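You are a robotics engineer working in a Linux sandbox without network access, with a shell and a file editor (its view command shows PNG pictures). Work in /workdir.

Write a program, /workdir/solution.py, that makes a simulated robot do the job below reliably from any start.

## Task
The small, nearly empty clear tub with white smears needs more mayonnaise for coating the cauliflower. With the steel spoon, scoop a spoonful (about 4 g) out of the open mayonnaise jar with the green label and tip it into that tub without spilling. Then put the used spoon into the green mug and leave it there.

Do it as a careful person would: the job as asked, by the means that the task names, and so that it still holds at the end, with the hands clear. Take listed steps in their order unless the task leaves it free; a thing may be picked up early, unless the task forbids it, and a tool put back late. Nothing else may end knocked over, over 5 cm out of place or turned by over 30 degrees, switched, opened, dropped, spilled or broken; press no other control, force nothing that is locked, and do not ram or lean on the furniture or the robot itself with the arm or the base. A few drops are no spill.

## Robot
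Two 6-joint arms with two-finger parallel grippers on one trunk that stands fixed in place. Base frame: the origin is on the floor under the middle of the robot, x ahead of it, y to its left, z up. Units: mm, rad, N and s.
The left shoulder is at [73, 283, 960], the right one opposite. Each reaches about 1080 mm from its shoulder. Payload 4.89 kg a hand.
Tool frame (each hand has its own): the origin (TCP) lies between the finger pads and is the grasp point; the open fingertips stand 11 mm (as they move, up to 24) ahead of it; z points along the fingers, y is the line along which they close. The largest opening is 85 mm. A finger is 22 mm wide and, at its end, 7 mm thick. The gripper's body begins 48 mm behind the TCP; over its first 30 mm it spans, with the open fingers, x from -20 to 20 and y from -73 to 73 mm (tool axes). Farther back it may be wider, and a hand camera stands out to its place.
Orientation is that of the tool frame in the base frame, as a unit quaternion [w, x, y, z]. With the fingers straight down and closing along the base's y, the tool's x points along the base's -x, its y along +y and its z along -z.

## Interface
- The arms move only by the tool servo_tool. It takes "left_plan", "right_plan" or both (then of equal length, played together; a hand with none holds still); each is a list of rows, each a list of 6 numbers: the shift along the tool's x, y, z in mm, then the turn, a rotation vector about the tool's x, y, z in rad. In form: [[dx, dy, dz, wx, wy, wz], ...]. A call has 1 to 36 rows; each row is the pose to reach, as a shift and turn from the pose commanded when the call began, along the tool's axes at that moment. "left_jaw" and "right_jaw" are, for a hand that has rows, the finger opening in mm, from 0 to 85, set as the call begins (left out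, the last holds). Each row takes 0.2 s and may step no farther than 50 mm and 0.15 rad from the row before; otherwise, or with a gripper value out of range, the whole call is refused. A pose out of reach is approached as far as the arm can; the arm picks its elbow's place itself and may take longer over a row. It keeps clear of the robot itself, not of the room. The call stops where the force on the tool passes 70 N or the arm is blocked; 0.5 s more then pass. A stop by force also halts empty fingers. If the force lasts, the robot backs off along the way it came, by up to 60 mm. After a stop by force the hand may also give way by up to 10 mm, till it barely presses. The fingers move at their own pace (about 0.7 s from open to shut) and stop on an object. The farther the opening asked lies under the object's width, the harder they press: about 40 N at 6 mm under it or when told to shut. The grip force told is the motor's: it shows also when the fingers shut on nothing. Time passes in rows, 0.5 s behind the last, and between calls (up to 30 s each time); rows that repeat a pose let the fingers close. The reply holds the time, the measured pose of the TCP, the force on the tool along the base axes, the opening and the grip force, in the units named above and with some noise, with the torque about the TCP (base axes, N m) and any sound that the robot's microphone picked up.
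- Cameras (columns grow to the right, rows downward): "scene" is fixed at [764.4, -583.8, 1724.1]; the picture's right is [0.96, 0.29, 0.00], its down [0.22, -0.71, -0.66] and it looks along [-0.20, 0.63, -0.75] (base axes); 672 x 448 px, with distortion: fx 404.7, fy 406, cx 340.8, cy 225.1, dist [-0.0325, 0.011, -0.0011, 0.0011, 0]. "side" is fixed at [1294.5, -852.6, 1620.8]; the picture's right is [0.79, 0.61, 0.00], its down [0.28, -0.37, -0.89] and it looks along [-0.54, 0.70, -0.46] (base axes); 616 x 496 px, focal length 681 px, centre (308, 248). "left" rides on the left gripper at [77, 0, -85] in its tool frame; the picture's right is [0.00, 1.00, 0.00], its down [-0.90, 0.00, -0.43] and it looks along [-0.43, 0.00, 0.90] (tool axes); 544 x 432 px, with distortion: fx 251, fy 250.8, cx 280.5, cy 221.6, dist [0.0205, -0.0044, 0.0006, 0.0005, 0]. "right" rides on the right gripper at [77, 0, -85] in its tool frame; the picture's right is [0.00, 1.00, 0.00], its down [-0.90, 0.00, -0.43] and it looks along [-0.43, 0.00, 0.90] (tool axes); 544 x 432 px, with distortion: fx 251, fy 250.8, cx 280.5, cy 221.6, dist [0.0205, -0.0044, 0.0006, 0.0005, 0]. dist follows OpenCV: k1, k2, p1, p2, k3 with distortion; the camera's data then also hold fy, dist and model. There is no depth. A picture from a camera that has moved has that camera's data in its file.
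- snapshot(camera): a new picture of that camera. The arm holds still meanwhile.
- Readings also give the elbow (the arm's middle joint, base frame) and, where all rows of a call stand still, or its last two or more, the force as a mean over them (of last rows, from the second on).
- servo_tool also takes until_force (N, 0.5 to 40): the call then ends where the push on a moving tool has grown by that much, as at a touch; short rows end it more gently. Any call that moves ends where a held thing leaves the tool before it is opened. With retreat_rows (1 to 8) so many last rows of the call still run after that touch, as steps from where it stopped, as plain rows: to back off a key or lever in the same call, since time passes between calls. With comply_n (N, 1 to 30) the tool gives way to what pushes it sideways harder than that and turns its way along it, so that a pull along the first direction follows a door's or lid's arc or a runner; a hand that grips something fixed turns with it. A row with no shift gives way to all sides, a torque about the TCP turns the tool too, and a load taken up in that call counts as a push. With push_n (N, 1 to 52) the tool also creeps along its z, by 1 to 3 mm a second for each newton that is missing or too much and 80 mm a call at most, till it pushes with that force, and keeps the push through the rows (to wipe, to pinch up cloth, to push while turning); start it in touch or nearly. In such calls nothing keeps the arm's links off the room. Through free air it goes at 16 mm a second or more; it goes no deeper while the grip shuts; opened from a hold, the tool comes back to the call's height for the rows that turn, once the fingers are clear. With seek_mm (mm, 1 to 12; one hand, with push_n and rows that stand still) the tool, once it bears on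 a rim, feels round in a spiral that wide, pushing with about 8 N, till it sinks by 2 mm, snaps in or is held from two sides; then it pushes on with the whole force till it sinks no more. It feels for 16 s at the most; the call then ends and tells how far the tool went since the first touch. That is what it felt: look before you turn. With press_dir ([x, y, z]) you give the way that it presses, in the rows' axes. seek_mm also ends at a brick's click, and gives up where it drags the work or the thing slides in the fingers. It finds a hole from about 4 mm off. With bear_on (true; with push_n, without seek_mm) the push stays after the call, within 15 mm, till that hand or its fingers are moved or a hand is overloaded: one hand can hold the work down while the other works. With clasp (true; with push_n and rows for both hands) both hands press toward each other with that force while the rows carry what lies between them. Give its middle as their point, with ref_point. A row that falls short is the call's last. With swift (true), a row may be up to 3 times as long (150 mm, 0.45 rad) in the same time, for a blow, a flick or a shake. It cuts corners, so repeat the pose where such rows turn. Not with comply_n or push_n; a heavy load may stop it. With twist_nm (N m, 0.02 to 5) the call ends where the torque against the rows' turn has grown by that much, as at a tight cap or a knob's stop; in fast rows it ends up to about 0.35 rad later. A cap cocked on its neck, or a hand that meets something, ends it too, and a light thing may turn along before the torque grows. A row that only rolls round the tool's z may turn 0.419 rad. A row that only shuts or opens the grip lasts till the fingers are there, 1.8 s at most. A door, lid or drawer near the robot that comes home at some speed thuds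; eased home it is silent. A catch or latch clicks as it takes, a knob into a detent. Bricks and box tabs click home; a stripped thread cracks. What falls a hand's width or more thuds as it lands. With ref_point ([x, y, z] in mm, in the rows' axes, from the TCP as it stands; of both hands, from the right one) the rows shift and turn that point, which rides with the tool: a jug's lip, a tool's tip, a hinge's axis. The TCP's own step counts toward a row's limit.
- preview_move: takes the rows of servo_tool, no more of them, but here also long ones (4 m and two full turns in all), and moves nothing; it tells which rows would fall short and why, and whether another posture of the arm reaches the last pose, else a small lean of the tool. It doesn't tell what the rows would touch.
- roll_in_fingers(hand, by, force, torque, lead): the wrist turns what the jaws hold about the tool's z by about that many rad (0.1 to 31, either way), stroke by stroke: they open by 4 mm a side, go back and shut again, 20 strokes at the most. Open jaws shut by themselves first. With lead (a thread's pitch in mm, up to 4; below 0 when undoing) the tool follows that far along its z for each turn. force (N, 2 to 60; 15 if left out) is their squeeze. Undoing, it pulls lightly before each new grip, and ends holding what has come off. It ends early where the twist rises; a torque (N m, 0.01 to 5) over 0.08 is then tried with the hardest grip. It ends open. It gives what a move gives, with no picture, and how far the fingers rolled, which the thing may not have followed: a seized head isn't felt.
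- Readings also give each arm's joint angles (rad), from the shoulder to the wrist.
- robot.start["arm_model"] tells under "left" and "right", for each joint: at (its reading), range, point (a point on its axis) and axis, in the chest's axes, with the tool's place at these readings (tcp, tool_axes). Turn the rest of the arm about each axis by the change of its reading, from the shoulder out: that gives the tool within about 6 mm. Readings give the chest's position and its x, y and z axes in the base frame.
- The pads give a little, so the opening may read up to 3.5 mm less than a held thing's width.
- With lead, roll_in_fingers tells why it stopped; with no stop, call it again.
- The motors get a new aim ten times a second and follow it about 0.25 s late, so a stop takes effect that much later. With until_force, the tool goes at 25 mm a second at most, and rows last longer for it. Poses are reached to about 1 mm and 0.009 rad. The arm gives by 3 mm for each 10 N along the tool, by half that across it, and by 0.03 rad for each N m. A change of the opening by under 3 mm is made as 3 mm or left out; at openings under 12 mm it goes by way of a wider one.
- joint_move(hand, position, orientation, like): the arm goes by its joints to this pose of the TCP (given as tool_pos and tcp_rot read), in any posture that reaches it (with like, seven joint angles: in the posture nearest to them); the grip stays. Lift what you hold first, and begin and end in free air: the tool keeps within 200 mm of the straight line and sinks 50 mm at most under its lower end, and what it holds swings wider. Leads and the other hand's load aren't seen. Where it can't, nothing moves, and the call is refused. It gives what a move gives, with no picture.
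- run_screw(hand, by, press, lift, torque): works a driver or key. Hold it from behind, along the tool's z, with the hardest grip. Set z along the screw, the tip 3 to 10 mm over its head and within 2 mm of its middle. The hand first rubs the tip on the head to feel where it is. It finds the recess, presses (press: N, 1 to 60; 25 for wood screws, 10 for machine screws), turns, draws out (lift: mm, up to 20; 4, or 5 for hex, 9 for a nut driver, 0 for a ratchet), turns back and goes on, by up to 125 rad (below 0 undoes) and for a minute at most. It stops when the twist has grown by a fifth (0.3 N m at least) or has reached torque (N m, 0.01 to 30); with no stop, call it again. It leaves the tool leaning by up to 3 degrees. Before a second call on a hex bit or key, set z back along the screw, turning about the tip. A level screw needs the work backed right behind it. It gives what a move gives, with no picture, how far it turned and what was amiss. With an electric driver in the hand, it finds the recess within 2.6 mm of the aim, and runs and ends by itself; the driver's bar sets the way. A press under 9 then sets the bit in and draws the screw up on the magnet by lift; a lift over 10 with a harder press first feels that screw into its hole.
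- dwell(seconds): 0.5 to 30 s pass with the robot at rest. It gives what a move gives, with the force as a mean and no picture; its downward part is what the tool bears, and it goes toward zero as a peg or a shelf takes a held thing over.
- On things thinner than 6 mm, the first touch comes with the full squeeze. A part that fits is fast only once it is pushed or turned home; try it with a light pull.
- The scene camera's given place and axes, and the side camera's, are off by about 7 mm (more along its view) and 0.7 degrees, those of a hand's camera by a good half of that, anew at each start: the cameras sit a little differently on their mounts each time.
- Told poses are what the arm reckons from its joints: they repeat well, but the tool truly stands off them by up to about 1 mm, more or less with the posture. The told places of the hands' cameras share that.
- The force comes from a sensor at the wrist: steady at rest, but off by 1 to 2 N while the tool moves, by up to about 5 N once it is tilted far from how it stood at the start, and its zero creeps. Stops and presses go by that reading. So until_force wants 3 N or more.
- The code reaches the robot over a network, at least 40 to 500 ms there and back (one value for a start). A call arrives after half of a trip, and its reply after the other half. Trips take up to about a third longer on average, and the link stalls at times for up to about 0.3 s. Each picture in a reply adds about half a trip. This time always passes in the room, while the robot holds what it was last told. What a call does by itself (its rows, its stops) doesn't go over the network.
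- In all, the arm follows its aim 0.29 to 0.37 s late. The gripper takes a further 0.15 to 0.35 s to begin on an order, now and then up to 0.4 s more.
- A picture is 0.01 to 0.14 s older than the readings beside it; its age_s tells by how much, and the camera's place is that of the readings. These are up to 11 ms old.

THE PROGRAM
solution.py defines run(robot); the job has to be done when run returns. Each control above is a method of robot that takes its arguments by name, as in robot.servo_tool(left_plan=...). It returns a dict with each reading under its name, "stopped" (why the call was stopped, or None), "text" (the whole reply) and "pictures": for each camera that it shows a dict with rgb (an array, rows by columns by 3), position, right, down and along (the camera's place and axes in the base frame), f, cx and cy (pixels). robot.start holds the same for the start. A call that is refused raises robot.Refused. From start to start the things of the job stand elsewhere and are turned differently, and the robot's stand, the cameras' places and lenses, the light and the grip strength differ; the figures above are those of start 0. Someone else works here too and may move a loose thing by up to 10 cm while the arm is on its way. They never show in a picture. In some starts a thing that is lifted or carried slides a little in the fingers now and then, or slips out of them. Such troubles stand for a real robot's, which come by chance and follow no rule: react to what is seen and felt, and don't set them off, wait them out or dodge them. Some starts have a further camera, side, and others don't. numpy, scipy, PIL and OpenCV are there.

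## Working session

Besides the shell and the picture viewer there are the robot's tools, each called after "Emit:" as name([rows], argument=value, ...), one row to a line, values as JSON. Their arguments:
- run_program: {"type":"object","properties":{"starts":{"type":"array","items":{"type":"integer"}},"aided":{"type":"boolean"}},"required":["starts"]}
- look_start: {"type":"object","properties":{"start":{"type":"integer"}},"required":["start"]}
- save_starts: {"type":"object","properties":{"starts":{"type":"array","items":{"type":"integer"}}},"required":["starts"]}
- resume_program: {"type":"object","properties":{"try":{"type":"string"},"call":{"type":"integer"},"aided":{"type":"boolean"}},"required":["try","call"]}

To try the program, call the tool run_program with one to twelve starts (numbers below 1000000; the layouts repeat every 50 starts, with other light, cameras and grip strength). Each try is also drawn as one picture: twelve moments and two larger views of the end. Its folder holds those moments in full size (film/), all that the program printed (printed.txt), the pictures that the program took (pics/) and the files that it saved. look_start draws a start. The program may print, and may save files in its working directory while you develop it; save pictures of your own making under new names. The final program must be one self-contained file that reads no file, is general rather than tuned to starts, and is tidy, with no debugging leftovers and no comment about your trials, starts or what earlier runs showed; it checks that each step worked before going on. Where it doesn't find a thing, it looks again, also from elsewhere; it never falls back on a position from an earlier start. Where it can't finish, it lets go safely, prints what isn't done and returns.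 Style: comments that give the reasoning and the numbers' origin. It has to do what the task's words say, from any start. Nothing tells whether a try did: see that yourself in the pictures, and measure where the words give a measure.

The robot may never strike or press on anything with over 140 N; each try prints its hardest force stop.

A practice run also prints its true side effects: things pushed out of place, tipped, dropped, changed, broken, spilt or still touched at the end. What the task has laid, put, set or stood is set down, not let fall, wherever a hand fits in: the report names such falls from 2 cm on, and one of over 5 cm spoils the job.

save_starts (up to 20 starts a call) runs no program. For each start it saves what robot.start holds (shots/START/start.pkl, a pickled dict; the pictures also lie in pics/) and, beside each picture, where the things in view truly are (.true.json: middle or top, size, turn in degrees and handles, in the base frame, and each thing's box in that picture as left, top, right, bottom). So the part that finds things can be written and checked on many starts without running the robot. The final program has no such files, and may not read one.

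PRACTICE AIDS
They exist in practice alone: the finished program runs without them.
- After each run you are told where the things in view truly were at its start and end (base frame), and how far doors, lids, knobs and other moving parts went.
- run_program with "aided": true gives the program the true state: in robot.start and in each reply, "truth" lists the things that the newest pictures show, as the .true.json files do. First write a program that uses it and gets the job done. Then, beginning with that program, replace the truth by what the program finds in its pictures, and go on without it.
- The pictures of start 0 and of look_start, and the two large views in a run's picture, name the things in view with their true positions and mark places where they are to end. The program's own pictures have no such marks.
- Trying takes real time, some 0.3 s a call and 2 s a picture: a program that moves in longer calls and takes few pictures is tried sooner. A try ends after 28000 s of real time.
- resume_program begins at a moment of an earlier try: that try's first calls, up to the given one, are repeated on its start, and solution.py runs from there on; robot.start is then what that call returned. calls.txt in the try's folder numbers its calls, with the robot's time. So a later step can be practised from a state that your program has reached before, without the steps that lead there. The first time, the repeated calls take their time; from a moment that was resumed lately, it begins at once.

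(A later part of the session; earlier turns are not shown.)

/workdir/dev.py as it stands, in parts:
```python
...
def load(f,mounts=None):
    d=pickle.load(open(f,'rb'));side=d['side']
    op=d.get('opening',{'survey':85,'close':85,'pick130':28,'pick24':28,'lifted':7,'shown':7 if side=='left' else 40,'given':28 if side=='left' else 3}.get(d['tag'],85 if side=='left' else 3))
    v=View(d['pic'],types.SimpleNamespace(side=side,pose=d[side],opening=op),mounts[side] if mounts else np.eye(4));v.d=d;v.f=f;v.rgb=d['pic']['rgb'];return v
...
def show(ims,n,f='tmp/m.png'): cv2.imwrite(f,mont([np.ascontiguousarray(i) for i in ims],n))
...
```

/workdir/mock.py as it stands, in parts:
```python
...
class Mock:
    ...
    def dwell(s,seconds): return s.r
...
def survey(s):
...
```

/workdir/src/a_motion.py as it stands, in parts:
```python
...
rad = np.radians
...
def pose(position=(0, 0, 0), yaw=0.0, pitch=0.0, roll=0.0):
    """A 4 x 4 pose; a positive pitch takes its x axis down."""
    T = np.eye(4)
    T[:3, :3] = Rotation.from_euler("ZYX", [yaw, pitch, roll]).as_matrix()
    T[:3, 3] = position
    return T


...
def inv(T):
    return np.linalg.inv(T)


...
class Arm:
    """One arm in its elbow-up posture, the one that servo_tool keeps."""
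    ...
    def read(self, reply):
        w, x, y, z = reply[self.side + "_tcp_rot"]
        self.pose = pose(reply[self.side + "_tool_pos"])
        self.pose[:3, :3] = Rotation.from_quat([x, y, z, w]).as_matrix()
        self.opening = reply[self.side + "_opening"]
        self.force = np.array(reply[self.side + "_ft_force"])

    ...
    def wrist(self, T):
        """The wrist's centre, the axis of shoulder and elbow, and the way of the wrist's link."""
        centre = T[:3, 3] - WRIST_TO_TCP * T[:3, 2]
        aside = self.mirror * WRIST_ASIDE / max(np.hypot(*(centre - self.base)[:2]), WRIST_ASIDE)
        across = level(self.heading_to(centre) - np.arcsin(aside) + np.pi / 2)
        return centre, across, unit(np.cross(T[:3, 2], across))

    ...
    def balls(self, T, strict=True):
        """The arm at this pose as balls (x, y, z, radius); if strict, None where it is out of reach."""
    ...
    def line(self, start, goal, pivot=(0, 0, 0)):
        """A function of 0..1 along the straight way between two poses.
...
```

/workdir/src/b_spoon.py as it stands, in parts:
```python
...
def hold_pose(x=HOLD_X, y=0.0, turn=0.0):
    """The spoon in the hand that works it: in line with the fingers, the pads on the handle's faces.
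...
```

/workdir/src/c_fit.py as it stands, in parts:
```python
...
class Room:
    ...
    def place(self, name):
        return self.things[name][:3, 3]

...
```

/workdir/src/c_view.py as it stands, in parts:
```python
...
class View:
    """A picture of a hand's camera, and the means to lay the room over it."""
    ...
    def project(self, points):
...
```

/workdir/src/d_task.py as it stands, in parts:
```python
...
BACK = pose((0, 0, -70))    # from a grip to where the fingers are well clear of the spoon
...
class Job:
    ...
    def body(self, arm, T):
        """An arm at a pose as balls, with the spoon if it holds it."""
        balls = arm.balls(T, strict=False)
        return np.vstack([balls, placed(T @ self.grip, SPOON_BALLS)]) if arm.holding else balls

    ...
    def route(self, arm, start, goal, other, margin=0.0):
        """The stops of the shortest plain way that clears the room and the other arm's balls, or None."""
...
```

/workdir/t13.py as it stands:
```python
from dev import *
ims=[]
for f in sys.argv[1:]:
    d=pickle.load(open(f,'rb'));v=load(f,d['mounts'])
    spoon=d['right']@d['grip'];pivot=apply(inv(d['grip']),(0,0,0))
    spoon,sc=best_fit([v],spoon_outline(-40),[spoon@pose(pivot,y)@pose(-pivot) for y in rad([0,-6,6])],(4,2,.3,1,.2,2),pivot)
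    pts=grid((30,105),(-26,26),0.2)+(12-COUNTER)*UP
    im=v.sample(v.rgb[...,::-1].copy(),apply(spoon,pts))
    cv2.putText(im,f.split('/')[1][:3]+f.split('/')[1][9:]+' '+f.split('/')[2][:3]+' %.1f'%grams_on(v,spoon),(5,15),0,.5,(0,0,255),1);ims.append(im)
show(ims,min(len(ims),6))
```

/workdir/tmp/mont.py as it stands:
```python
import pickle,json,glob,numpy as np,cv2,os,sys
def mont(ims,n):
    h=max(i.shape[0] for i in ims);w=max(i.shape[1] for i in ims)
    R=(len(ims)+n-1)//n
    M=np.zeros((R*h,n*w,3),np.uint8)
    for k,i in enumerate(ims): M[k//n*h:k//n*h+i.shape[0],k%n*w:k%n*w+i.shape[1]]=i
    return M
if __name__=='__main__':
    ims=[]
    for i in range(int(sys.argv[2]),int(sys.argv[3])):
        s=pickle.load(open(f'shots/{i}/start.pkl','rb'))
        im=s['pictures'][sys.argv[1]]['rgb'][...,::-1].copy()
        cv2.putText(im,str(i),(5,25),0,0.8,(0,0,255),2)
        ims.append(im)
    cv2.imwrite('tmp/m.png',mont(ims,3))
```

View /workdir/tmp/m.png

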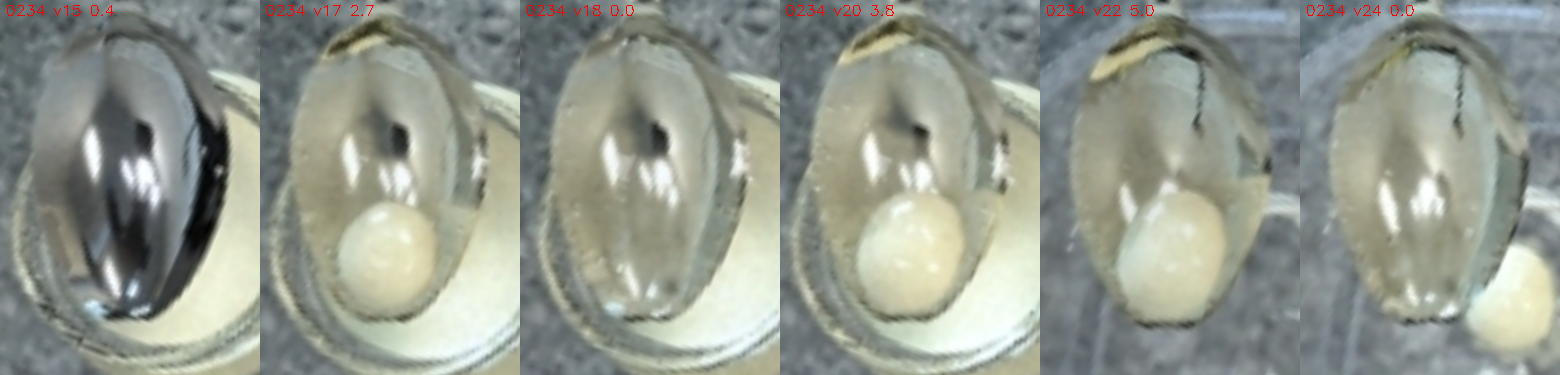

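Emit:
run_program(starts=[0,1,2,3,8,9], aided=true)

```text
start 0: the program ran to its end; ended at 253 s after 97 calls; force stops 0; side effects: none; picture: runs/024_start0/film.png
truly, at the start (base frame, mm): spoon middle [715.0, 528.0, 909.0], turned 10.0 degrees; vegan mayonnaise jar middle [673.0, 177.0, 963.0], turned -27.0 degrees; mayonnaise tub middle [704.0, -28.0, 920.0], turned 104.0 degrees; mug middle [769.0, -249.0, 947.0], turned 22.0 degrees
truly, at the end (base frame, mm): spoon middle [719.0, -262.0, 989.0], turned 13.0 degrees; vegan mayonnaise jar middle [673.0, 177.0, 963.0], turned -27.0 degrees; mayonnaise tub middle [704.0, -28.0, 920.0], turned 104.0 degrees; mug middle [769.0, -249.0, 947.0], turned 22.0 degrees
truly, parts that move: kitchen scale tare button slides from 0 (shut) to 2 (open) mm: -0 at the start, -0 to -0 on the way, -0 at the end; top left drawer unit drawer slides from 0 (shut) to 475 (open) mm: 0 at the start, 0 to 0 on the way, 0 at the end; second left drawer unit drawer slides from 0 (shut) to 475 (open) mm: 0 at the start, 0 to 0 on the way, 0 at the end; cooker oven dial turns from 0 (shut) to 260 (open) degrees: 0 at the start, 0 to 0 on the way, 0 at the end; third left drawer unit drawer slides from 0 (shut) to 475 (open) mm: 0 at the start, 0 to 0 on the way, 0 at the end
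Taking the spoon again: the spoon is not where it was.
g0.2 g4.1 g4.1

start 1: the program ran to its end; ended at 306 s after 112 calls; force stops 0; side effects: none; picture: runs/024_start1/film.png
truly, at the start (base frame, mm): spoon middle [750.0, 533.0, 909.0], turned 27.0 degrees; vegan mayonnaise jar middle [679.0, 182.0, 963.0], turned -55.0 degrees; mayonnaise tub middle [716.0, -35.0, 920.0], turned 88.0 degrees; mug middle [660.0, -267.0, 947.0], turned 150.0 degrees
truly, at the end (base frame, mm): spoon middle [643.0, -282.0, 989.0], turned 13.0 degrees; vegan mayonnaise jar middle [679.0, 182.0, 963.0], turned -55.0 degrees; mayonnaise tub middle [716.0, -35.0, 920.0], turned 88.0 degrees; mug middle [660.0, -267.0, 947.0], turned 150.0 degrees
truly, parts that move: kitchen scale tare button slides from 0 (shut) to 2 (open) mm: -0 at the start, -0 to -0 on the way, -0 at the end; top left drawer unit drawer slides from 0 (shut) to 475 (open) mm: 0 at the start, 0 to 0 on the way, 0 at the end; cooker oven dial turns from 0 (shut) to 260 (open) degrees: 0 at the start, 0 to 0 on the way, 0 at the end; second left drawer unit drawer slides from 0 (shut) to 475 (open) mm: 0 at the start, 0 to 0 on the way, 0 at the end; third left drawer unit drawer slides from 0 (shut) to 475 (open) mm: 0 at the start, 0 to 0 on the way, 0 at the end
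g0.2 g5.4 g2.3 g3.5 g4.1 g0.2

start 2: the program ran to its end; ended at 506 s after 176 calls; force stops 0; side effects: none; picture: runs/024_start2/film.png
truly, at the start (base frame, mm): spoon middle [692.0, 263.0, 909.0], turned -110.0 degrees; vegan mayonnaise jar middle [817.0, 130.0, 963.0], turned 169.0 degrees; mayonnaise tub middle [749.0, -145.0, 920.0], turned 144.0 degrees; mug middle [778.0, -346.0, 947.0], turned 152.0 degrees
truly, at the end (base frame, mm): spoon middle [760.0, -357.0, 989.0], turned 5.0 degrees; vegan mayonnaise jar middle [817.0, 130.0, 963.0], turned 169.0 degrees; mayonnaise tub middle [749.0, -145.0, 920.0], turned 144.0 degrees; mug middle [778.0, -346.0, 947.0], turned 152.0 degrees
truly, parts that move: kitchen scale tare button slides from 0 (shut) to 2 (open) mm: -0 at the start, -0 to -0 on the way, -0 at the end; top left drawer unit drawer slides from 0 (shut) to 475 (open) mm: 0 at the start, 0 to 0 on the way, 0 at the end; second left drawer unit drawer slides from 0 (shut) to 475 (open) mm: 0 at the start, 0 to 0 on the way, 0 at the end
g0.3 g6.2 g2.2 g0.2 g2.7 g0.2 g5.1 g0.2 g3.5 The dollop was lost on the way to the tub.
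g3.2 g4.4 The dollop was lost on the way to the tub.
g5.1 g3.7 The dollop was lost on the way to the tub.
Stopped: the dollop does not stay on the spoon.
Not done: no mayonnaise has gone into the tub.

start 3: the program ran to its end; ended at 321 s after 126 calls; force stops 0; side effects: none; picture: runs/024_start3/film.png
truly, at the start (base frame, mm): spoon middle [722.0, 441.0, 909.0], turned 177.0 degrees; vegan mayonnaise jar middle [636.0, 184.0, 963.0], turned -31.0 degrees; mayonnaise tub middle [692.0, -92.0, 920.0], turned 111.0 degrees; mug middle [741.0, -334.0, 947.0], turned -145.0 degrees
truly, at the end (base frame, mm): spoon middle [723.0, -329.0, 988.0], turned 8.0 degrees; vegan mayonnaise jar middle [636.0, 184.0, 963.0], turned -31.0 degrees; mayonnaise tub middle [692.0, -92.0, 920.0], turned 111.0 degrees; mug middle [741.0, -334.0, 947.0], turned -145.0 degrees
truly, parts that move: kitchen scale tare button slides from 0 (shut) to 2 (open) mm: -0 at the start, -0 to -0 on the way, -0 at the end; top left drawer unit drawer slides from 0 (shut) to 475 (open) mm: 0 at the start, 0 to 0 on the way, 0 at the end; second left drawer unit drawer slides from 0 (shut) to 475 (open) mm: 0 at the start, 0 to 0 on the way, 0 at the end; cooker oven dial turns from 0 (shut) to 260 (open) degrees: 0 at the start, 0 to 0 on the way, 0 at the end; third left drawer unit drawer slides from 0 (shut) to 475 (open) mm: 0 at the start, 0 to 0 on the way, 0 at the end
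g0.2 g3.8 The dollop was lost on the way to the tub.
g3.8 g3.8 The dollop was lost on the way to the tub.
g4.1 g4.4 g5.0

start 8: the program ran to its end; ended at 343 s after 112 calls; force stops 0; side effects: none; picture: runs/024_start8/film.png
truly, at the start (base frame, mm): spoon middle [655.0, 346.0, 909.0], turned 138.0 degrees; vegan mayonnaise jar middle [704.0, 59.0, 963.0], turned 159.0 degrees; mayonnaise tub middle [689.0, -163.0, 920.0], turned 167.0 degrees; mug middle [656.0, -364.0, 947.0], turned -177.0 degrees
truly, at the end (base frame, mm): spoon middle [647.0, -366.0, 982.0], turned 7.0 degrees; vegan mayonnaise jar middle [704.0, 59.0, 963.0], turned 159.0 degrees; mayonnaise tub middle [689.0, -163.0, 920.0], turned 167.0 degrees; mug middle [656.0, -364.0, 947.0], turned -177.0 degrees
truly, parts that move: kitchen scale tare button slides from 0 (shut) to 2 (open) mm: -0 at the start, -0 to -0 on the way, -0 at the end; top left drawer unit drawer slides from 0 (shut) to 475 (open) mm: 0 at the start, 0 to 0 on the way, 0 at the end; second left drawer unit drawer slides from 0 (shut) to 475 (open) mm: 0 at the start, 0 to 0 on the way, 0 at the end; cooker oven dial turns from 0 (shut) to 260 (open) degrees: 0 at the start, 0 to 0 on the way, 0 at the end
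g0.2 g5.4 g5.1 g3.2 g3.8

start 9: the program ran to its end; ended at 269 s after 98 calls; force stops 0; side effects: none; picture: runs/024_start9/film.png
truly, at the start (base frame, mm): spoon middle [709.0, 207.0, 909.0], turned 92.0 degrees; vegan mayonnaise jar middle [821.0, 168.0, 963.0], turned 175.0 degrees; mayonnaise tub middle [731.0, -11.0, 920.0], turned -149.0 degrees; mug middle [695.0, -326.0, 947.0], turned -159.0 degrees
truly, at the end (base frame, mm): spoon middle [679.0, -323.0, 988.0], turned 9.0 degrees; vegan mayonnaise jar middle [821.0, 168.0, 963.0], turned 175.0 degrees; mayonnaise tub middle [736.0, -9.0, 920.0], turned -151.0 degrees; mug middle [695.0, -326.0, 947.0], turned -159.0 degrees
truly, parts that move: kitchen scale tare button slides from 0 (shut) to 2 (open) mm: -0 at the start, -0 to -0 on the way, -0 at the end; top left drawer unit drawer slides from 0 (shut) to 475 (open) mm: 0 at the start, 0 to 0 on the way, 0 at the end; second left drawer unit drawer slides from 0 (shut) to 475 (open) mm: 0 at the start, 0 to 0 on the way, 0 at the end
g0.2 g3.0 g0.2 g3.2 g3.5 g0.2
```

```bash
cd /workdir; python t13.py runs/024_start2/v*tipout-viewbowl* runs/024_start3/v*tipout-viewbowl* runs/024_start8/v*viewbowl*; grep -h -A1 "tipout-viewbowl" runs/024_start[23]/diag.txt | grep oval; cut -c1-190 runs/024_start9/diag.txt | sed -n '6,200p'
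```

```text
  355    oval [82.   0.8] [22.1 20.5] 0.64
  411    oval [83.2 -1.6] [23.6 19. ] 0.65
  465    oval [82.8 -0.4] [24.8 20. ] 0.63
  161    oval [81.2 -0.4] [23.2 21.5] 0.64
  211    oval [80.8  0. ] [24.3 22.5] 0.66
  262    oval [79.2 -0.4] [27.3 22. ] 0.68
  286    oval [68.8 -0.8] [9. 9.] 0.61
   32 survey edge 620.5 926.5 {'mug': array([ 712.3, -319.9]), 'jar': array([820. , 167.2]), 'tub': array([731.4, -11.9])} [709.7 207.5] 92
   68 v11_pickup_left.pkl fit 148 0.57 [709.1 207.2 900.5] [-0.3  0.6 -0.  -0.  -0.  -0.4]
   68 v11_pickup_left.pkl best 148 0.57 [709.1 207.2 900.7] [ 0.  -0.   0.3 -0.   0.   0. ]
   72 v12_pickup_left.pkl fit 148 0.61 [709.5 206.7 900.7] [-0.5 -0.3  0.  -0.   0.   0.2]
   72 v12_pickup_left.pkl best 148 0.63 [709.6 206.6 900.2] [-0.1 -0.1 -0.5 -1.   0.2 -0. ]
   77 stopped ['pick_up'] stopped in row 12 (left hand): the force on the tool changed by as much as was asked; the commanded pose now lies on the row's line, as far along as the tool got [7
   81 jaw left 0 -> 6.5 [ 0.5 -0.9 -0.4]
   82 low_way 7
   88 offer [755.5 280.  945.4] heading 50 pitch 28
   94 v14_handover-measurepinch_right.pkl best 148 0.30 [760.5 278.4 944. ] [  2.9  -4.8  -0.  -17.8  -0.9   0.9]
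   94 v14_handover-measurepinch_right.pkl fit 148 0.30 [760.7 278.2 944.1] [-0.1 -0.2 -0.  -0.1  0.1  0.3]
  104 jaw right 0 -> 3.0 [1.8 0.6 0.3]
  106 jaw left 28.0 -> 28.1 [ 1.4 -1.2 -0.9]
  125 v15_scoop-viewbowl_left.pkl best 108 0.55 [ 761.8  123.7 1060.3] [-0.6  0.9 -0.3 -0.3  0.1 -3.2]
  125    oval [68.   0.4] [9. 9.] 0.73
  125    grams 0.2
  132 v16_dig-stillthere_right.pkl fit 192 0.41 [821.3 166.9 900. ] [ 1.3 -0.4  0.   0.   0.   0. ]
  142 dig 38 0.0 True
  145 v17_scoop-viewbowl_left.pkl best 108 0.50 [ 762.6  123.7 1060.6] [ 0.1  0.6  0.2 -0.5 -0.1  0.2]
  145    oval [81.2 -0.8] [21.1 19.5] 0.72
  145    grams 3.0
  172 v18_scoop-viewbowl_left.pkl best 108 0.51 [ 763.8  123.4 1060.1] [-0.3 -0.5  0.1 -0.5 -0.1  0.1]
  172    oval [66.8  1.2] [9. 9.] 0.66
  172    grams 0.2
  180 v19_dig-stillthere_right.pkl fit 192 0.40 [819.5 164.4 900. ] [-0.5 -2.9  0.   0.   0.   0. ]
  189 dig 38 1.0 True
  193 v20_scoop-viewbowl_left.pkl best 108 0.51 [ 763.8  123.5 1060.9] [-0.1  0.   0.3 -0.  -0.2 -0.3]
  193    oval [80.4 -1.6] [20.5 20.5] 0.71
  193    grams 3.2
  205 v21_tipout-stillthere_right.pkl fit 96 0.55 [734.1  -9.9 900. ] [ 3.4  0.3  0.   0.   0.  -0.9]
  210 v22_tipout-viewbowl_left.pkl best 108 0.52 [ 658.5  -57.3 1013.3] [-0.4 -0.8 -0.1 -0.8 -0.   0.3]
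  210    oval [80.8 -1.2] [21. 21.] 0.73
  210    grams 3.5
  218 v23_tipout-stillthere_right.pkl fit 96 0.54 [734.   -9.4 900. ] [ 3.5  0.7  0.   0.   0.  -2.1]
  233 v24_tipout-viewbowl_left.pkl best 108 0.49 [ 658.3  -56.  1013.2] [ 0.9  0.1  0.5 -0.5 -0.3 -0.1]
  233    oval [68.  -0.4] [9. 9.] 0.72
  233    grams 0.2
  248 v25_putinmug-stillthere_right.pkl fit 96 0.62 [ 711.3 -319.6  900. ] [-1.   0.3  0.   0.   0.   0. ]
  254 stopped ['put_in_mug', 'steer'] stopped in row 27 (right hand): the force on the tool changed by as much as was asked; the commanded pose now lies on the row's line, as far along as th
  259 jaw right 40.0 -> 39.9 [ 0.7  0.4 -0.2]
  265 v26_putinmug-standsinmug_right.pkl best 72 0.63 [ 675.4 -325.4  987.4] [-2.9  0.1  8.8 -5.   5.2 -0.8]
```

View /workdir/tmp/m.png

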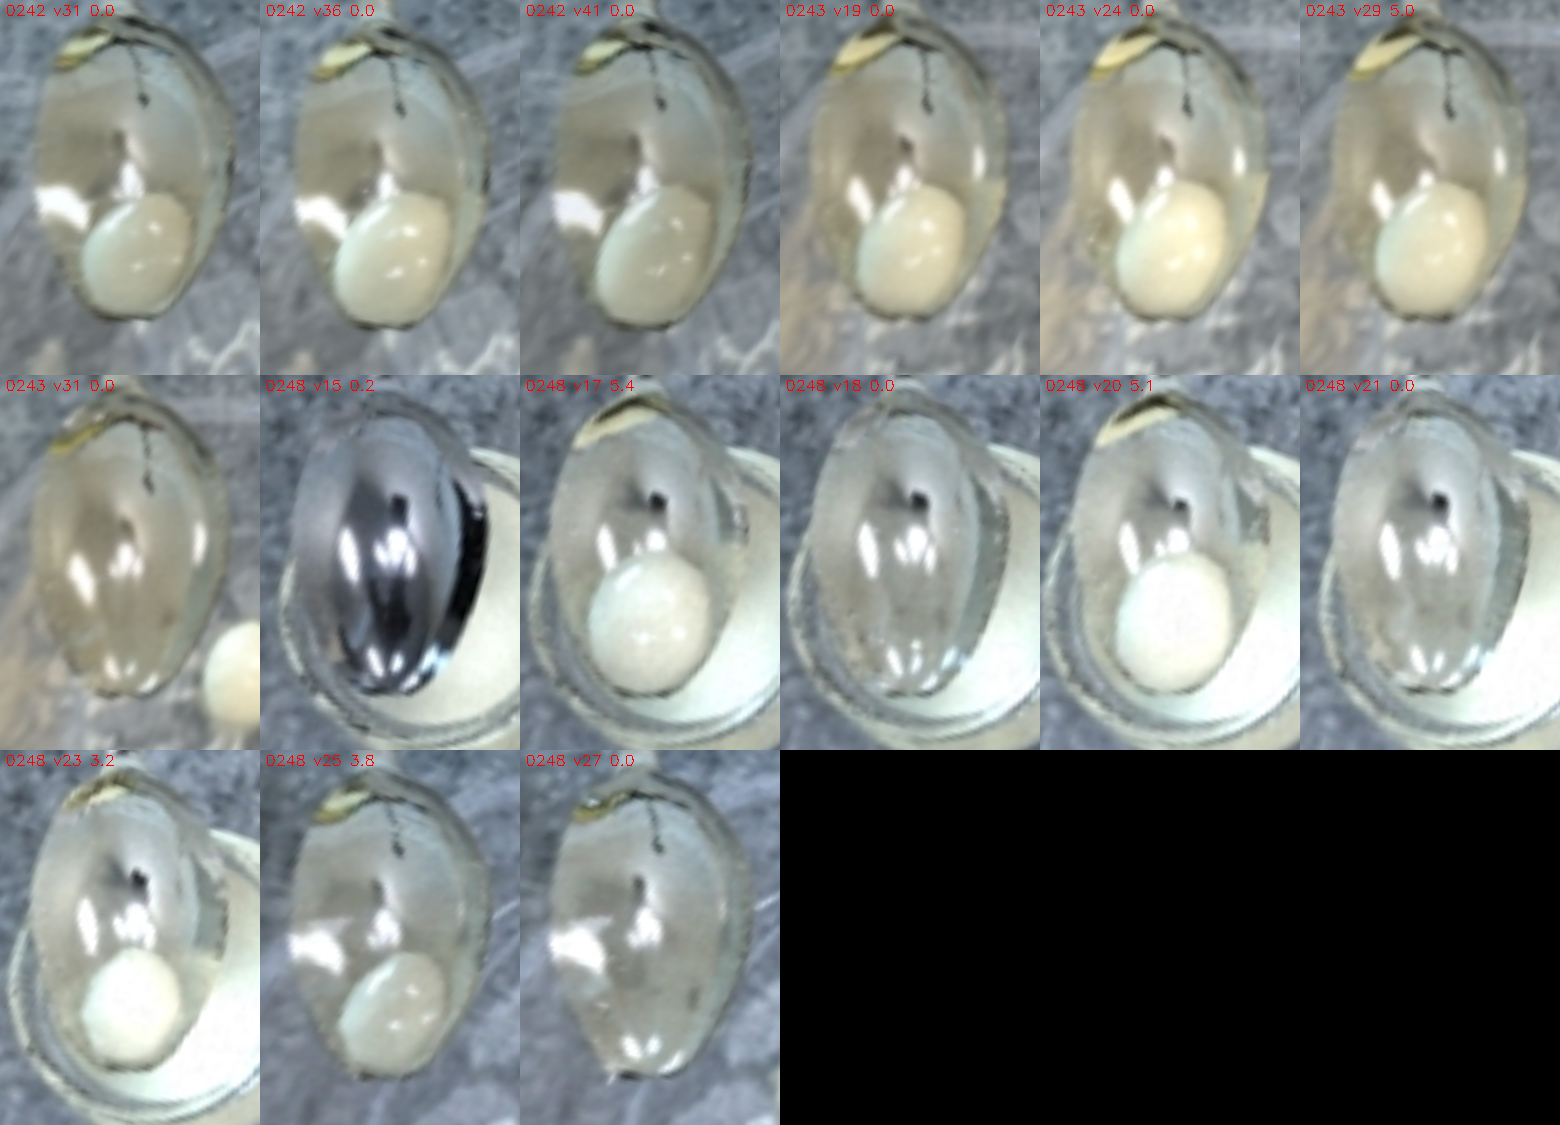

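```bash
cd /workdir; python - <<'EOF'
import pickle,glob
for f in sorted(glob.glob('runs/024_start9/v*.pkl'))[9:]:
    d=pickle.load(open(f,'rb'))
    print(f[16:],[(t['centre'],t['yaw']) for t in d['truth'] if t['name']=='mayonnaise tub'], d['right'][:3,3].round(), d['left'][:3,3].round())
EOF
sed -n 1,200p runs/024_start9/calls.txt | cut -c1-150 | sed -n 24,80p
```

```text
v10_survey_left.pkl [([731.0, -11.0, 920.0], -149.0)] [ 649. -450. 1184.] [ 650.  560. 1185.]
v11_pickup_left.pkl [([731.0, -11.0, 920.0], -149.0)] [ 520. -430. 1250.] [ 708.  223. 1054.]
v12_pickup_left.pkl [([731.0, -11.0, 920.0], -149.0)] [ 520. -430. 1250.] [709. 223. 948.]
v13_handover-measurepinch_left.pkl [([731.0, -11.0, 920.0], -149.0)] [ 748.  194. 1030.] [773. 300. 962.]
v14_handover-measurepinch_right.pkl [([731.0, -11.0, 920.0], -149.0)] [ 748.  194. 1030.] [773. 300. 962.]
v15_scoop-viewbowl_left.pkl [([736.0, -9.0, 920.0], -151.0)] [ 711.   83. 1084.] [ 818.  172. 1132.]
v16_dig-stillthere_right.pkl [([736.0, -9.0, 920.0], -151.0)] [ 758.  113. 1154.] [ 519.  430. 1249.]
v17_scoop-viewbowl_left.pkl [([736.0, -9.0, 920.0], -151.0)] [ 714.   79. 1084.] [ 818.  171. 1134.]
v18_scoop-viewbowl_left.pkl [([736.0, -9.0, 920.0], -151.0)] [ 715.   80. 1083.] [ 817.  172. 1132.]
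v19_dig-stillthere_right.pkl [([736.0, -9.0, 920.0], -151.0)] [ 757.  113. 1154.] [ 519.  429. 1248.]
v20_scoop-viewbowl_left.pkl [([736.0, -9.0, 920.0], -151.0)] [ 715.   80. 1084.] [ 818.  170. 1133.]
v21_tipout-stillthere_right.pkl [([736.0, -9.0, 920.0], -151.0)] [ 608.  -93. 1044.] [ 519.  430. 1250.]
v22_tipout-viewbowl_left.pkl [([736.0, -9.0, 920.0], -151.0)] [ 608.  -93. 1044.] [ 714.  -32. 1075.]
v23_tipout-stillthere_right.pkl [([736.0, -9.0, 920.0], -151.0)] [ 633.  -76. 1052.] [ 520.  431. 1248.]
v24_tipout-viewbowl_left.pkl [([736.0, -9.0, 920.0], -151.0)] [ 607.  -92. 1044.] [ 716.  -31. 1076.]
v25_putinmug-stillthere_right.pkl [([736.0, -9.0, 920.0], -151.0)] [ 656. -333. 1168.] [ 520.  430. 1249.]
v26_putinmug-standsinmug_right.pkl [([736.0, -9.0, 920.0], -151.0)] [ 716. -319. 1124.] [ 520.  430. 1249.]
24 68.4 s servo_tool
25 68.7 s snapshot
26 72.1 s servo_tool
27 72.3 s snapshot
28 76.7 s servo_tool
29 78.0 s servo_tool
30 80.8 s servo_tool
31 82.3 s servo_tool
32 85.1 s servo_tool
33 88.0 s servo_tool
34 93.7 s servo_tool
35 94.0 s snapshot
36 94.3 s snapshot
37 99.2 s servo_tool
38 101.2 s servo_tool
39 103.7 s servo_tool
40 106.0 s servo_tool
41 107.8 s servo_tool
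42 112.9 s servo_tool
43 114.8 s servo_tool
44 116.4 s servo_tool
45 120.0 s servo_tool
46 121.7 s servo_tool
47 125.0 s servo_tool
48 125.2 s snapshot
49 129.7 s servo_tool
50 132.4 s servo_tool
51 132.7 s snapshot
52 135.8 s servo_tool
53 142.1 s servo_tool
54 145.4 s servo_tool
55 145.6 s snapshot
56 150.1 s servo_tool
57 157.0 s servo_tool
58 160.8 s dwell
59 167.6 s servo_tool
60 168.9 s servo_tool
61 172.2 s servo_tool
62 172.4 s snapshot
63 177.0 s servo_tool
64 179.7 s servo_tool
65 179.9 s snapshot
66 183.1 s servo_tool
67 189.4 s servo_tool
68 192.6 s servo_tool
69 192.9 s snapshot
70 197.3 s servo_tool
71 199.0 s servo_tool
72 202.3 s servo_tool
73 203.8 s servo_tool
74 205.4 s servo_tool
75 205.7 s snapshot
76 209.9 s servo_tool
77 210.1 s snapshot
78 215.2 s servo_tool
79 217.5 s servo_tool
80 217.8 s snapshot
```

View /workdir/runs/024_start9/film.png

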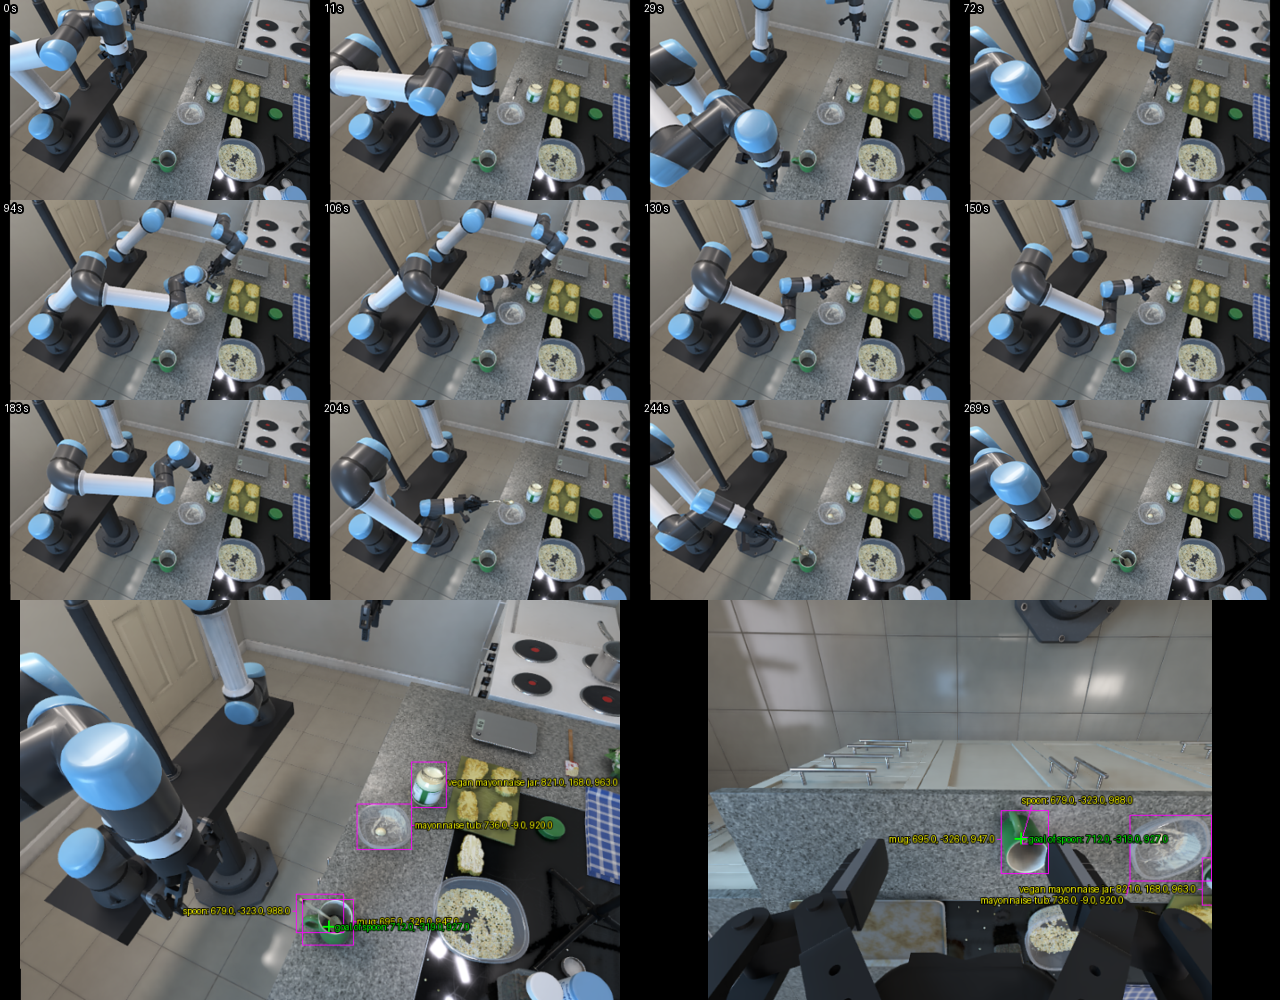

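```bash
cd /workdir; cat > t14.py <<'EOF'
import sys
sys.argv=['x','0']
src=open('mock.py').read().split("for i in range(40):")[0]
exec(src)
np.set_printoptions(precision=1,suppress=True,linewidth=200)
m=Mock(9,rng,0);job=Job(m);job.survey()
d=pickle.load(open('runs/024_start9/v14_handover-measurepinch_right.pkl','rb'))
job.room.things=d['things'];job.room.edge=620.5;job.room.back=926.5;job.room.to_clutter=np.maximum(0,926-15-job.room.area[...,0])
L,R=job.left,job.right;L.pose=d['left'];R.pose=d['right'];job.grip=d['grip'];L.holding=True
S0=L.pose@job.grip;D=pose([2.9,-4.8,0]);D[:3,:3]=Rotation.from_rotvec(rad([-17.8,-.9,.9])).as_matrix();S=S0@D
job.grip=inv(L.pose)@S
taker=S@inv(hold_pose())
stops=job.route(R,R.pose,taker@BACK,job.body(L,L.pose))
print([s[:3,3] for s in stops])
tub=job.room.place('tub')
for a,b in zip([R.pose]+stops,stops+[taker]):
    for t in np.linspace(0,1,8):
        T=R.line(a,b)(t);B=R.balls(T,False)
        g=np.hypot(np.maximum(0,np.hypot(*(B[:,:2]-tub[:2]).T)-84),np.maximum(0,B[:,2]-940))-B[:,3];k=g.argmin()
        print(T[:3,3],'tub gap %.0f'%g[k],k,B[k],R.wrist(T)[2].round(2))
EOF
python t14.py; ls runs/024_start9/film
```

```text
[array([ 682.4,  178.6, 1002.9])]
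[ 748.3  193.9 1029.7] tub gap 91 41 [ 718.5  114.3 1043.1   21. ] [0.8 0.3 0.5]
[ 738.9  191.7 1025.9] tub gap 83 41 [ 706.8  112.4 1034.9   21. ] [0.7 0.3 0.6]
[ 729.5  189.5 1022. ] tub gap 76 41 [ 695.4  110.7 1026.5   21. ] [0.7 0.3 0.7]
[ 720.1  187.4 1018.2] tub gap 69 41 [ 684.4  109.1 1018.    21. ] [0.6 0.3 0.7]
[ 710.6  185.2 1014.4] tub gap 64 41 [ 673.8  107.6 1009.5   21. ] [0.5 0.3 0.8]
[ 701.2  183.  1010.6] tub gap 59 41 [ 663.6  106.3 1000.8   21. ] [0.5 0.2 0.8]
[ 691.8  180.8 1006.7] tub gap 56 41 [653.7 105.1 992.2  21. ] [0.4 0.2 0.9]
[ 682.4  178.6 1002.9] tub gap 54 41 [644.3 104.  983.5  21. ] [0.3 0.2 0.9]
[ 682.4  178.6 1002.9] tub gap 54 41 [644.3 104.  983.5  21. ] [0.3 0.2 0.9]
[688.  186.1 999.3] tub gap 54 41 [649.9 111.5 979.9  21. ] [0.3 0.2 0.9]
[693.6 193.6 995.7] tub gap 55 41 [655.5 118.9 976.3  21. ] [0.3 0.2 0.9]
[699.2 201.  992.1] tub gap 52 24 [587.1 -99.3 987.4  45. ] [0.3 0.2 0.9]
[704.8 208.5 988.4] tub gap 42 24 [593.5 -91.7 983.8  45. ] [0.3 0.2 0.9]
[710.4 216.  984.8] tub gap 32 24 [599.8 -84.  980.1  45. ] [0.3 0.2 0.9]
[715.9 223.4 981.2] tub gap 23 24 [606.1 -76.4 976.5  45. ] [0.3 0.2 0.9]
[721.5 230.9 977.6] tub gap 13 22 [621.8 -84.6 972.8  45. ] [0.3 0.2 0.9]
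00_0s.png
01_11s.png
02_29s.png
03_72s.png
04_94s.png
05_106s.png
06_130s.png
07_150s.png
08_183s.png
09_204s.png
10_244s.png
11_269s.png
```

```bash
cd /workdir; cat >> t14.py <<'EOF'
from PIL import Image
st=pickle.load(open('shots/9/start.pkl','rb'))
im=cv2.imread('runs/024_start9/film/05_106s.png');print(im.shape)
p=st['pictures']['scene'];print(p['rgb'].shape)
v=View(p,types.SimpleNamespace(side='left',pose=np.eye(4),opening=85),np.eye(4))
sc=3*p['rgb'].shape[1]/im.shape[1];im=cv2.resize(im,None,fx=sc,fy=sc,interpolation=cv2.INTER_CUBIC)
im2=im.copy()
for b in R.balls(taker,False)[:33]:
    q=v.project(b[None,:3])[0];r=b[3]*v.focal[0]/((b[:3]-v.pose[:3,3])@v.pose[:3,2])
    cv2.circle(im2,tuple(np.round(q*3).astype(int)),int(r*3),(0,0,255),1)
cv2.imwrite('tmp/m.png',np.hstack([im[300:900,600:1400],im2[300:900,600:1400]]))
EOF
python t14.py | tail -2
```

```text
(400, 640, 3)
(448, 672, 3)
```

View /workdir/tmp/m.png

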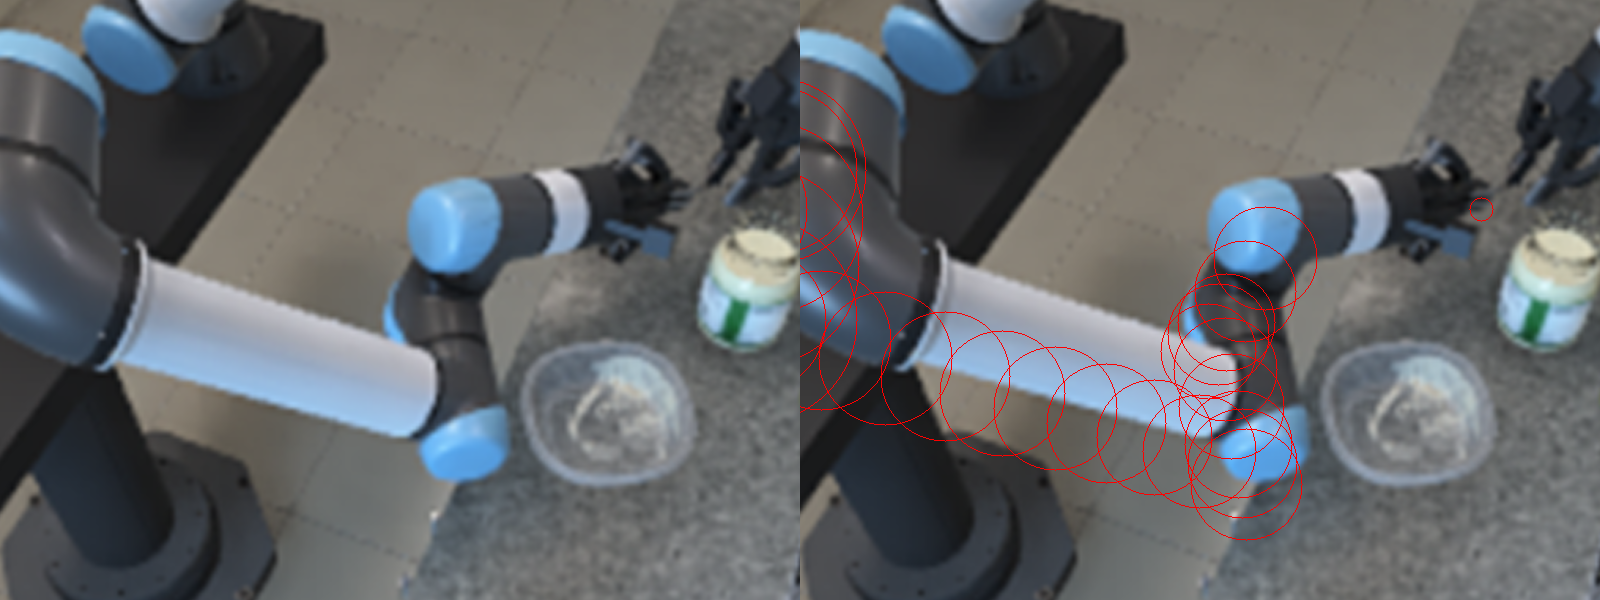

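```bash
cd /workdir; printf 'def run(robot):\n    pass\n' > solution.py
```

```text
(no output)
```

Emit:
resume_program(try="024_start9", call=38, aided=true)

```text
start 9: the program ran to its end; ended at 101 s after 0 calls; force stops 0; side effects: spoon is still touched; picture: runs/025_start9/film.png
truly, at the start (base frame, mm): spoon middle [709.0, 207.0, 909.0], turned 92.0 degrees; vegan mayonnaise jar middle [821.0, 168.0, 963.0], turned 175.0 degrees; mayonnaise tub middle [731.0, -11.0, 920.0], turned -149.0 degrees; mug middle [695.0, -326.0, 947.0], turned -159.0 degrees
truly, at the end (base frame, mm): spoon middle [758.0, 283.0, 953.0], turned 50.0 degrees; vegan mayonnaise jar middle [821.0, 168.0, 963.0], turned 175.0 degrees; mayonnaise tub middle [735.0, -9.0, 920.0], turned -151.0 degrees; mug middle [695.0, -326.0, 947.0], turned -159.0 degrees; big cauliflower slice middle [947.0, 309.0, 915.0], turned 82.0 degrees; narrow cauliflower slice middle [950.0, 168.0, 915.0], turned -82.0 degrees; chopping board middle [997.0, 238.0, 903.0], turned -90.0 degrees; kitchen scale tare button middle [934.0, 505.0, 919.0], slid to -0.0 (shut 0.0, open 2.0); broad cauliflower slice middle [1045.0, 312.0, 915.0], turned 96.0 degrees; top left drawer unit drawer middle [858.0, 500.0, 780.0], slid to 0.0 (shut 0.0, open 475.0); small cauliflower slice middle [1047.0, 175.0, 915.0], turned -100.0 degrees; mayonnaise-coated cauliflower slice middle [985.0, 11.0, 908.0], turned -84.0 degrees; kitchen scale middle [1020.0, 560.0, 909.0], turned -90.0 degrees; second left drawer unit drawer middle [858.0, 500.0, 636.0], slid to 0.0 (shut 0.0, open 475.0); lid middle [1190.0, 190.0, 908.0], turned -90.0 degrees
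truly, parts that move: kitchen scale tare button slides from 0 (shut) to 2 (open) mm: -0 at the start, -0 to -0 on the way, -0 at the end; top left drawer unit drawer slides from 0 (shut) to 475 (open) mm: 0 at the start, 0 to 0 on the way, 0 at the end; second left drawer unit drawer slides from 0 (shut) to 475 (open) mm: 0 at the start, 0 to 0 on the way, 0 at the end
```

```bash
cd /workdir; cat > solution.py <<'EOF'
import pickle
def run(robot):
    P={}
    for c in ("scene","side"):
        try: P[c]=dict(robot.snapshot(camera=c)["pictures"][c])
        except Exception as e: print(e)
    r=robot.dwell(seconds=0.5)
    pickle.dump((P,{k:v for k,v in r.items() if k!="pictures"}),open("a.pkl","wb"))
EOF
```

```text
(no output)
```

Emit:
resume_program(try="024_start9", call=38)

```text
start 9: the program ran to its end; ended at 103 s after 3 calls; force stops 0; side effects: spoon is still touched; picture: runs/026_start9/film.png
truly, at the start (base frame, mm): spoon middle [709.0, 207.0, 909.0], turned 92.0 degrees; vegan mayonnaise jar middle [821.0, 168.0, 963.0], turned 175.0 degrees; mayonnaise tub middle [731.0, -11.0, 920.0], turned -149.0 degrees; mug middle [695.0, -326.0, 947.0], turned -159.0 degrees
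truly, at the end (base frame, mm): spoon middle [758.0, 283.0, 953.0], turned 50.0 degrees; vegan mayonnaise jar middle [821.0, 168.0, 963.0], turned 175.0 degrees; mayonnaise tub middle [735.0, -9.0, 920.0], turned -151.0 degrees; mug middle [695.0, -326.0, 947.0], turned -159.0 degrees; big cauliflower slice middle [947.0, 309.0, 915.0], turned 82.0 degrees; narrow cauliflower slice middle [950.0, 168.0, 915.0], turned -82.0 degrees; chopping board middle [997.0, 238.0, 903.0], turned -90.0 degrees; kitchen scale tare button middle [934.0, 505.0, 919.0], slid to -0.0 (shut 0.0, open 2.0); broad cauliflower slice middle [1045.0, 312.0, 915.0], turned 96.0 degrees; top left drawer unit drawer middle [858.0, 500.0, 780.0], slid to 0.0 (shut 0.0, open 475.0); small cauliflower slice middle [1047.0, 175.0, 915.0], turned -100.0 degrees; mayonnaise-coated cauliflower slice middle [985.0, 11.0, 908.0], turned -84.0 degrees; kitchen scale middle [1020.0, 560.0, 909.0], turned -90.0 degrees; lid middle [1190.0, 190.0, 908.0], turned -90.0 degrees
truly, parts that move: top left drawer unit drawer slides from 0 (shut) to 475 (open) mm: 0 at the start, 0 to 0 on the way, 0 at the end; kitchen scale tare button slides from 0 (shut) to 2 (open) mm: -0 at the start, -0 to -0 on the way, -0 at the end
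```

```bash
cd /workdir; cat > t15.py <<'EOF'
from dev import *
P,r=pickle.load(open('runs/026_start9/a.pkl','rb'))
st=pickle.load(open('shots/9/start.pkl','rb'))
R=Arm(types.SimpleNamespace(start=st),'right');R.read(r)
print(r['right_elbow'],R.balls(R.pose,False)[[8,12,13,22,23,27,28,31]], np.degrees(r['right_joint angles']))
ims=[]
for c,p in P.items():
    v=View(p,types.SimpleNamespace(side='left',pose=np.eye(4),opening=85),np.eye(4))
    im=cv2.resize(p['rgb'][...,::-1],None,fx=4,fy=4,interpolation=cv2.INTER_CUBIC);im2=im.copy()
    B=R.balls(R.pose,False)
    for b in B[13:]:
        q=v.project(b[None,:3])[0];rr=b[3]*v.focal[0]/((b[:3]-v.pose[:3,3])@v.pose[:3,2])
        cv2.circle(im2,tuple(np.round(q*4).astype(int)),int(rr*4),(0,0,255),1)
    q=(v.project(B[29:30,:3])[0]*4).astype(int)
    sl=np.s_[max(0,q[1]-280):q[1]+280,max(0,q[0]-330):q[0]+430]
    ims+=[im[sl],im2[sl]]
show(ims,2)
EOF
python t15.py
```

```text
[350.9, -238.9, 1211.2] [[ 286.2 -129.4 1211.4   58. ]
 [ 354.7 -244.6 1211.4   64. ]
 [ 354.7 -244.6 1211.4   45. ]
 [ 622.2  -85.5  973.    45. ]
 [ 632.4 -102.8  973.    45. ]
 [ 553.7   29.7  973.    45. ]
 [ 545.4   24.7  949.9   43. ]
 [ 586.8   49.4 1065.2   43. ]] [  30.7   53.8    0.    73.6  194.6   68.9 -115.2]
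```

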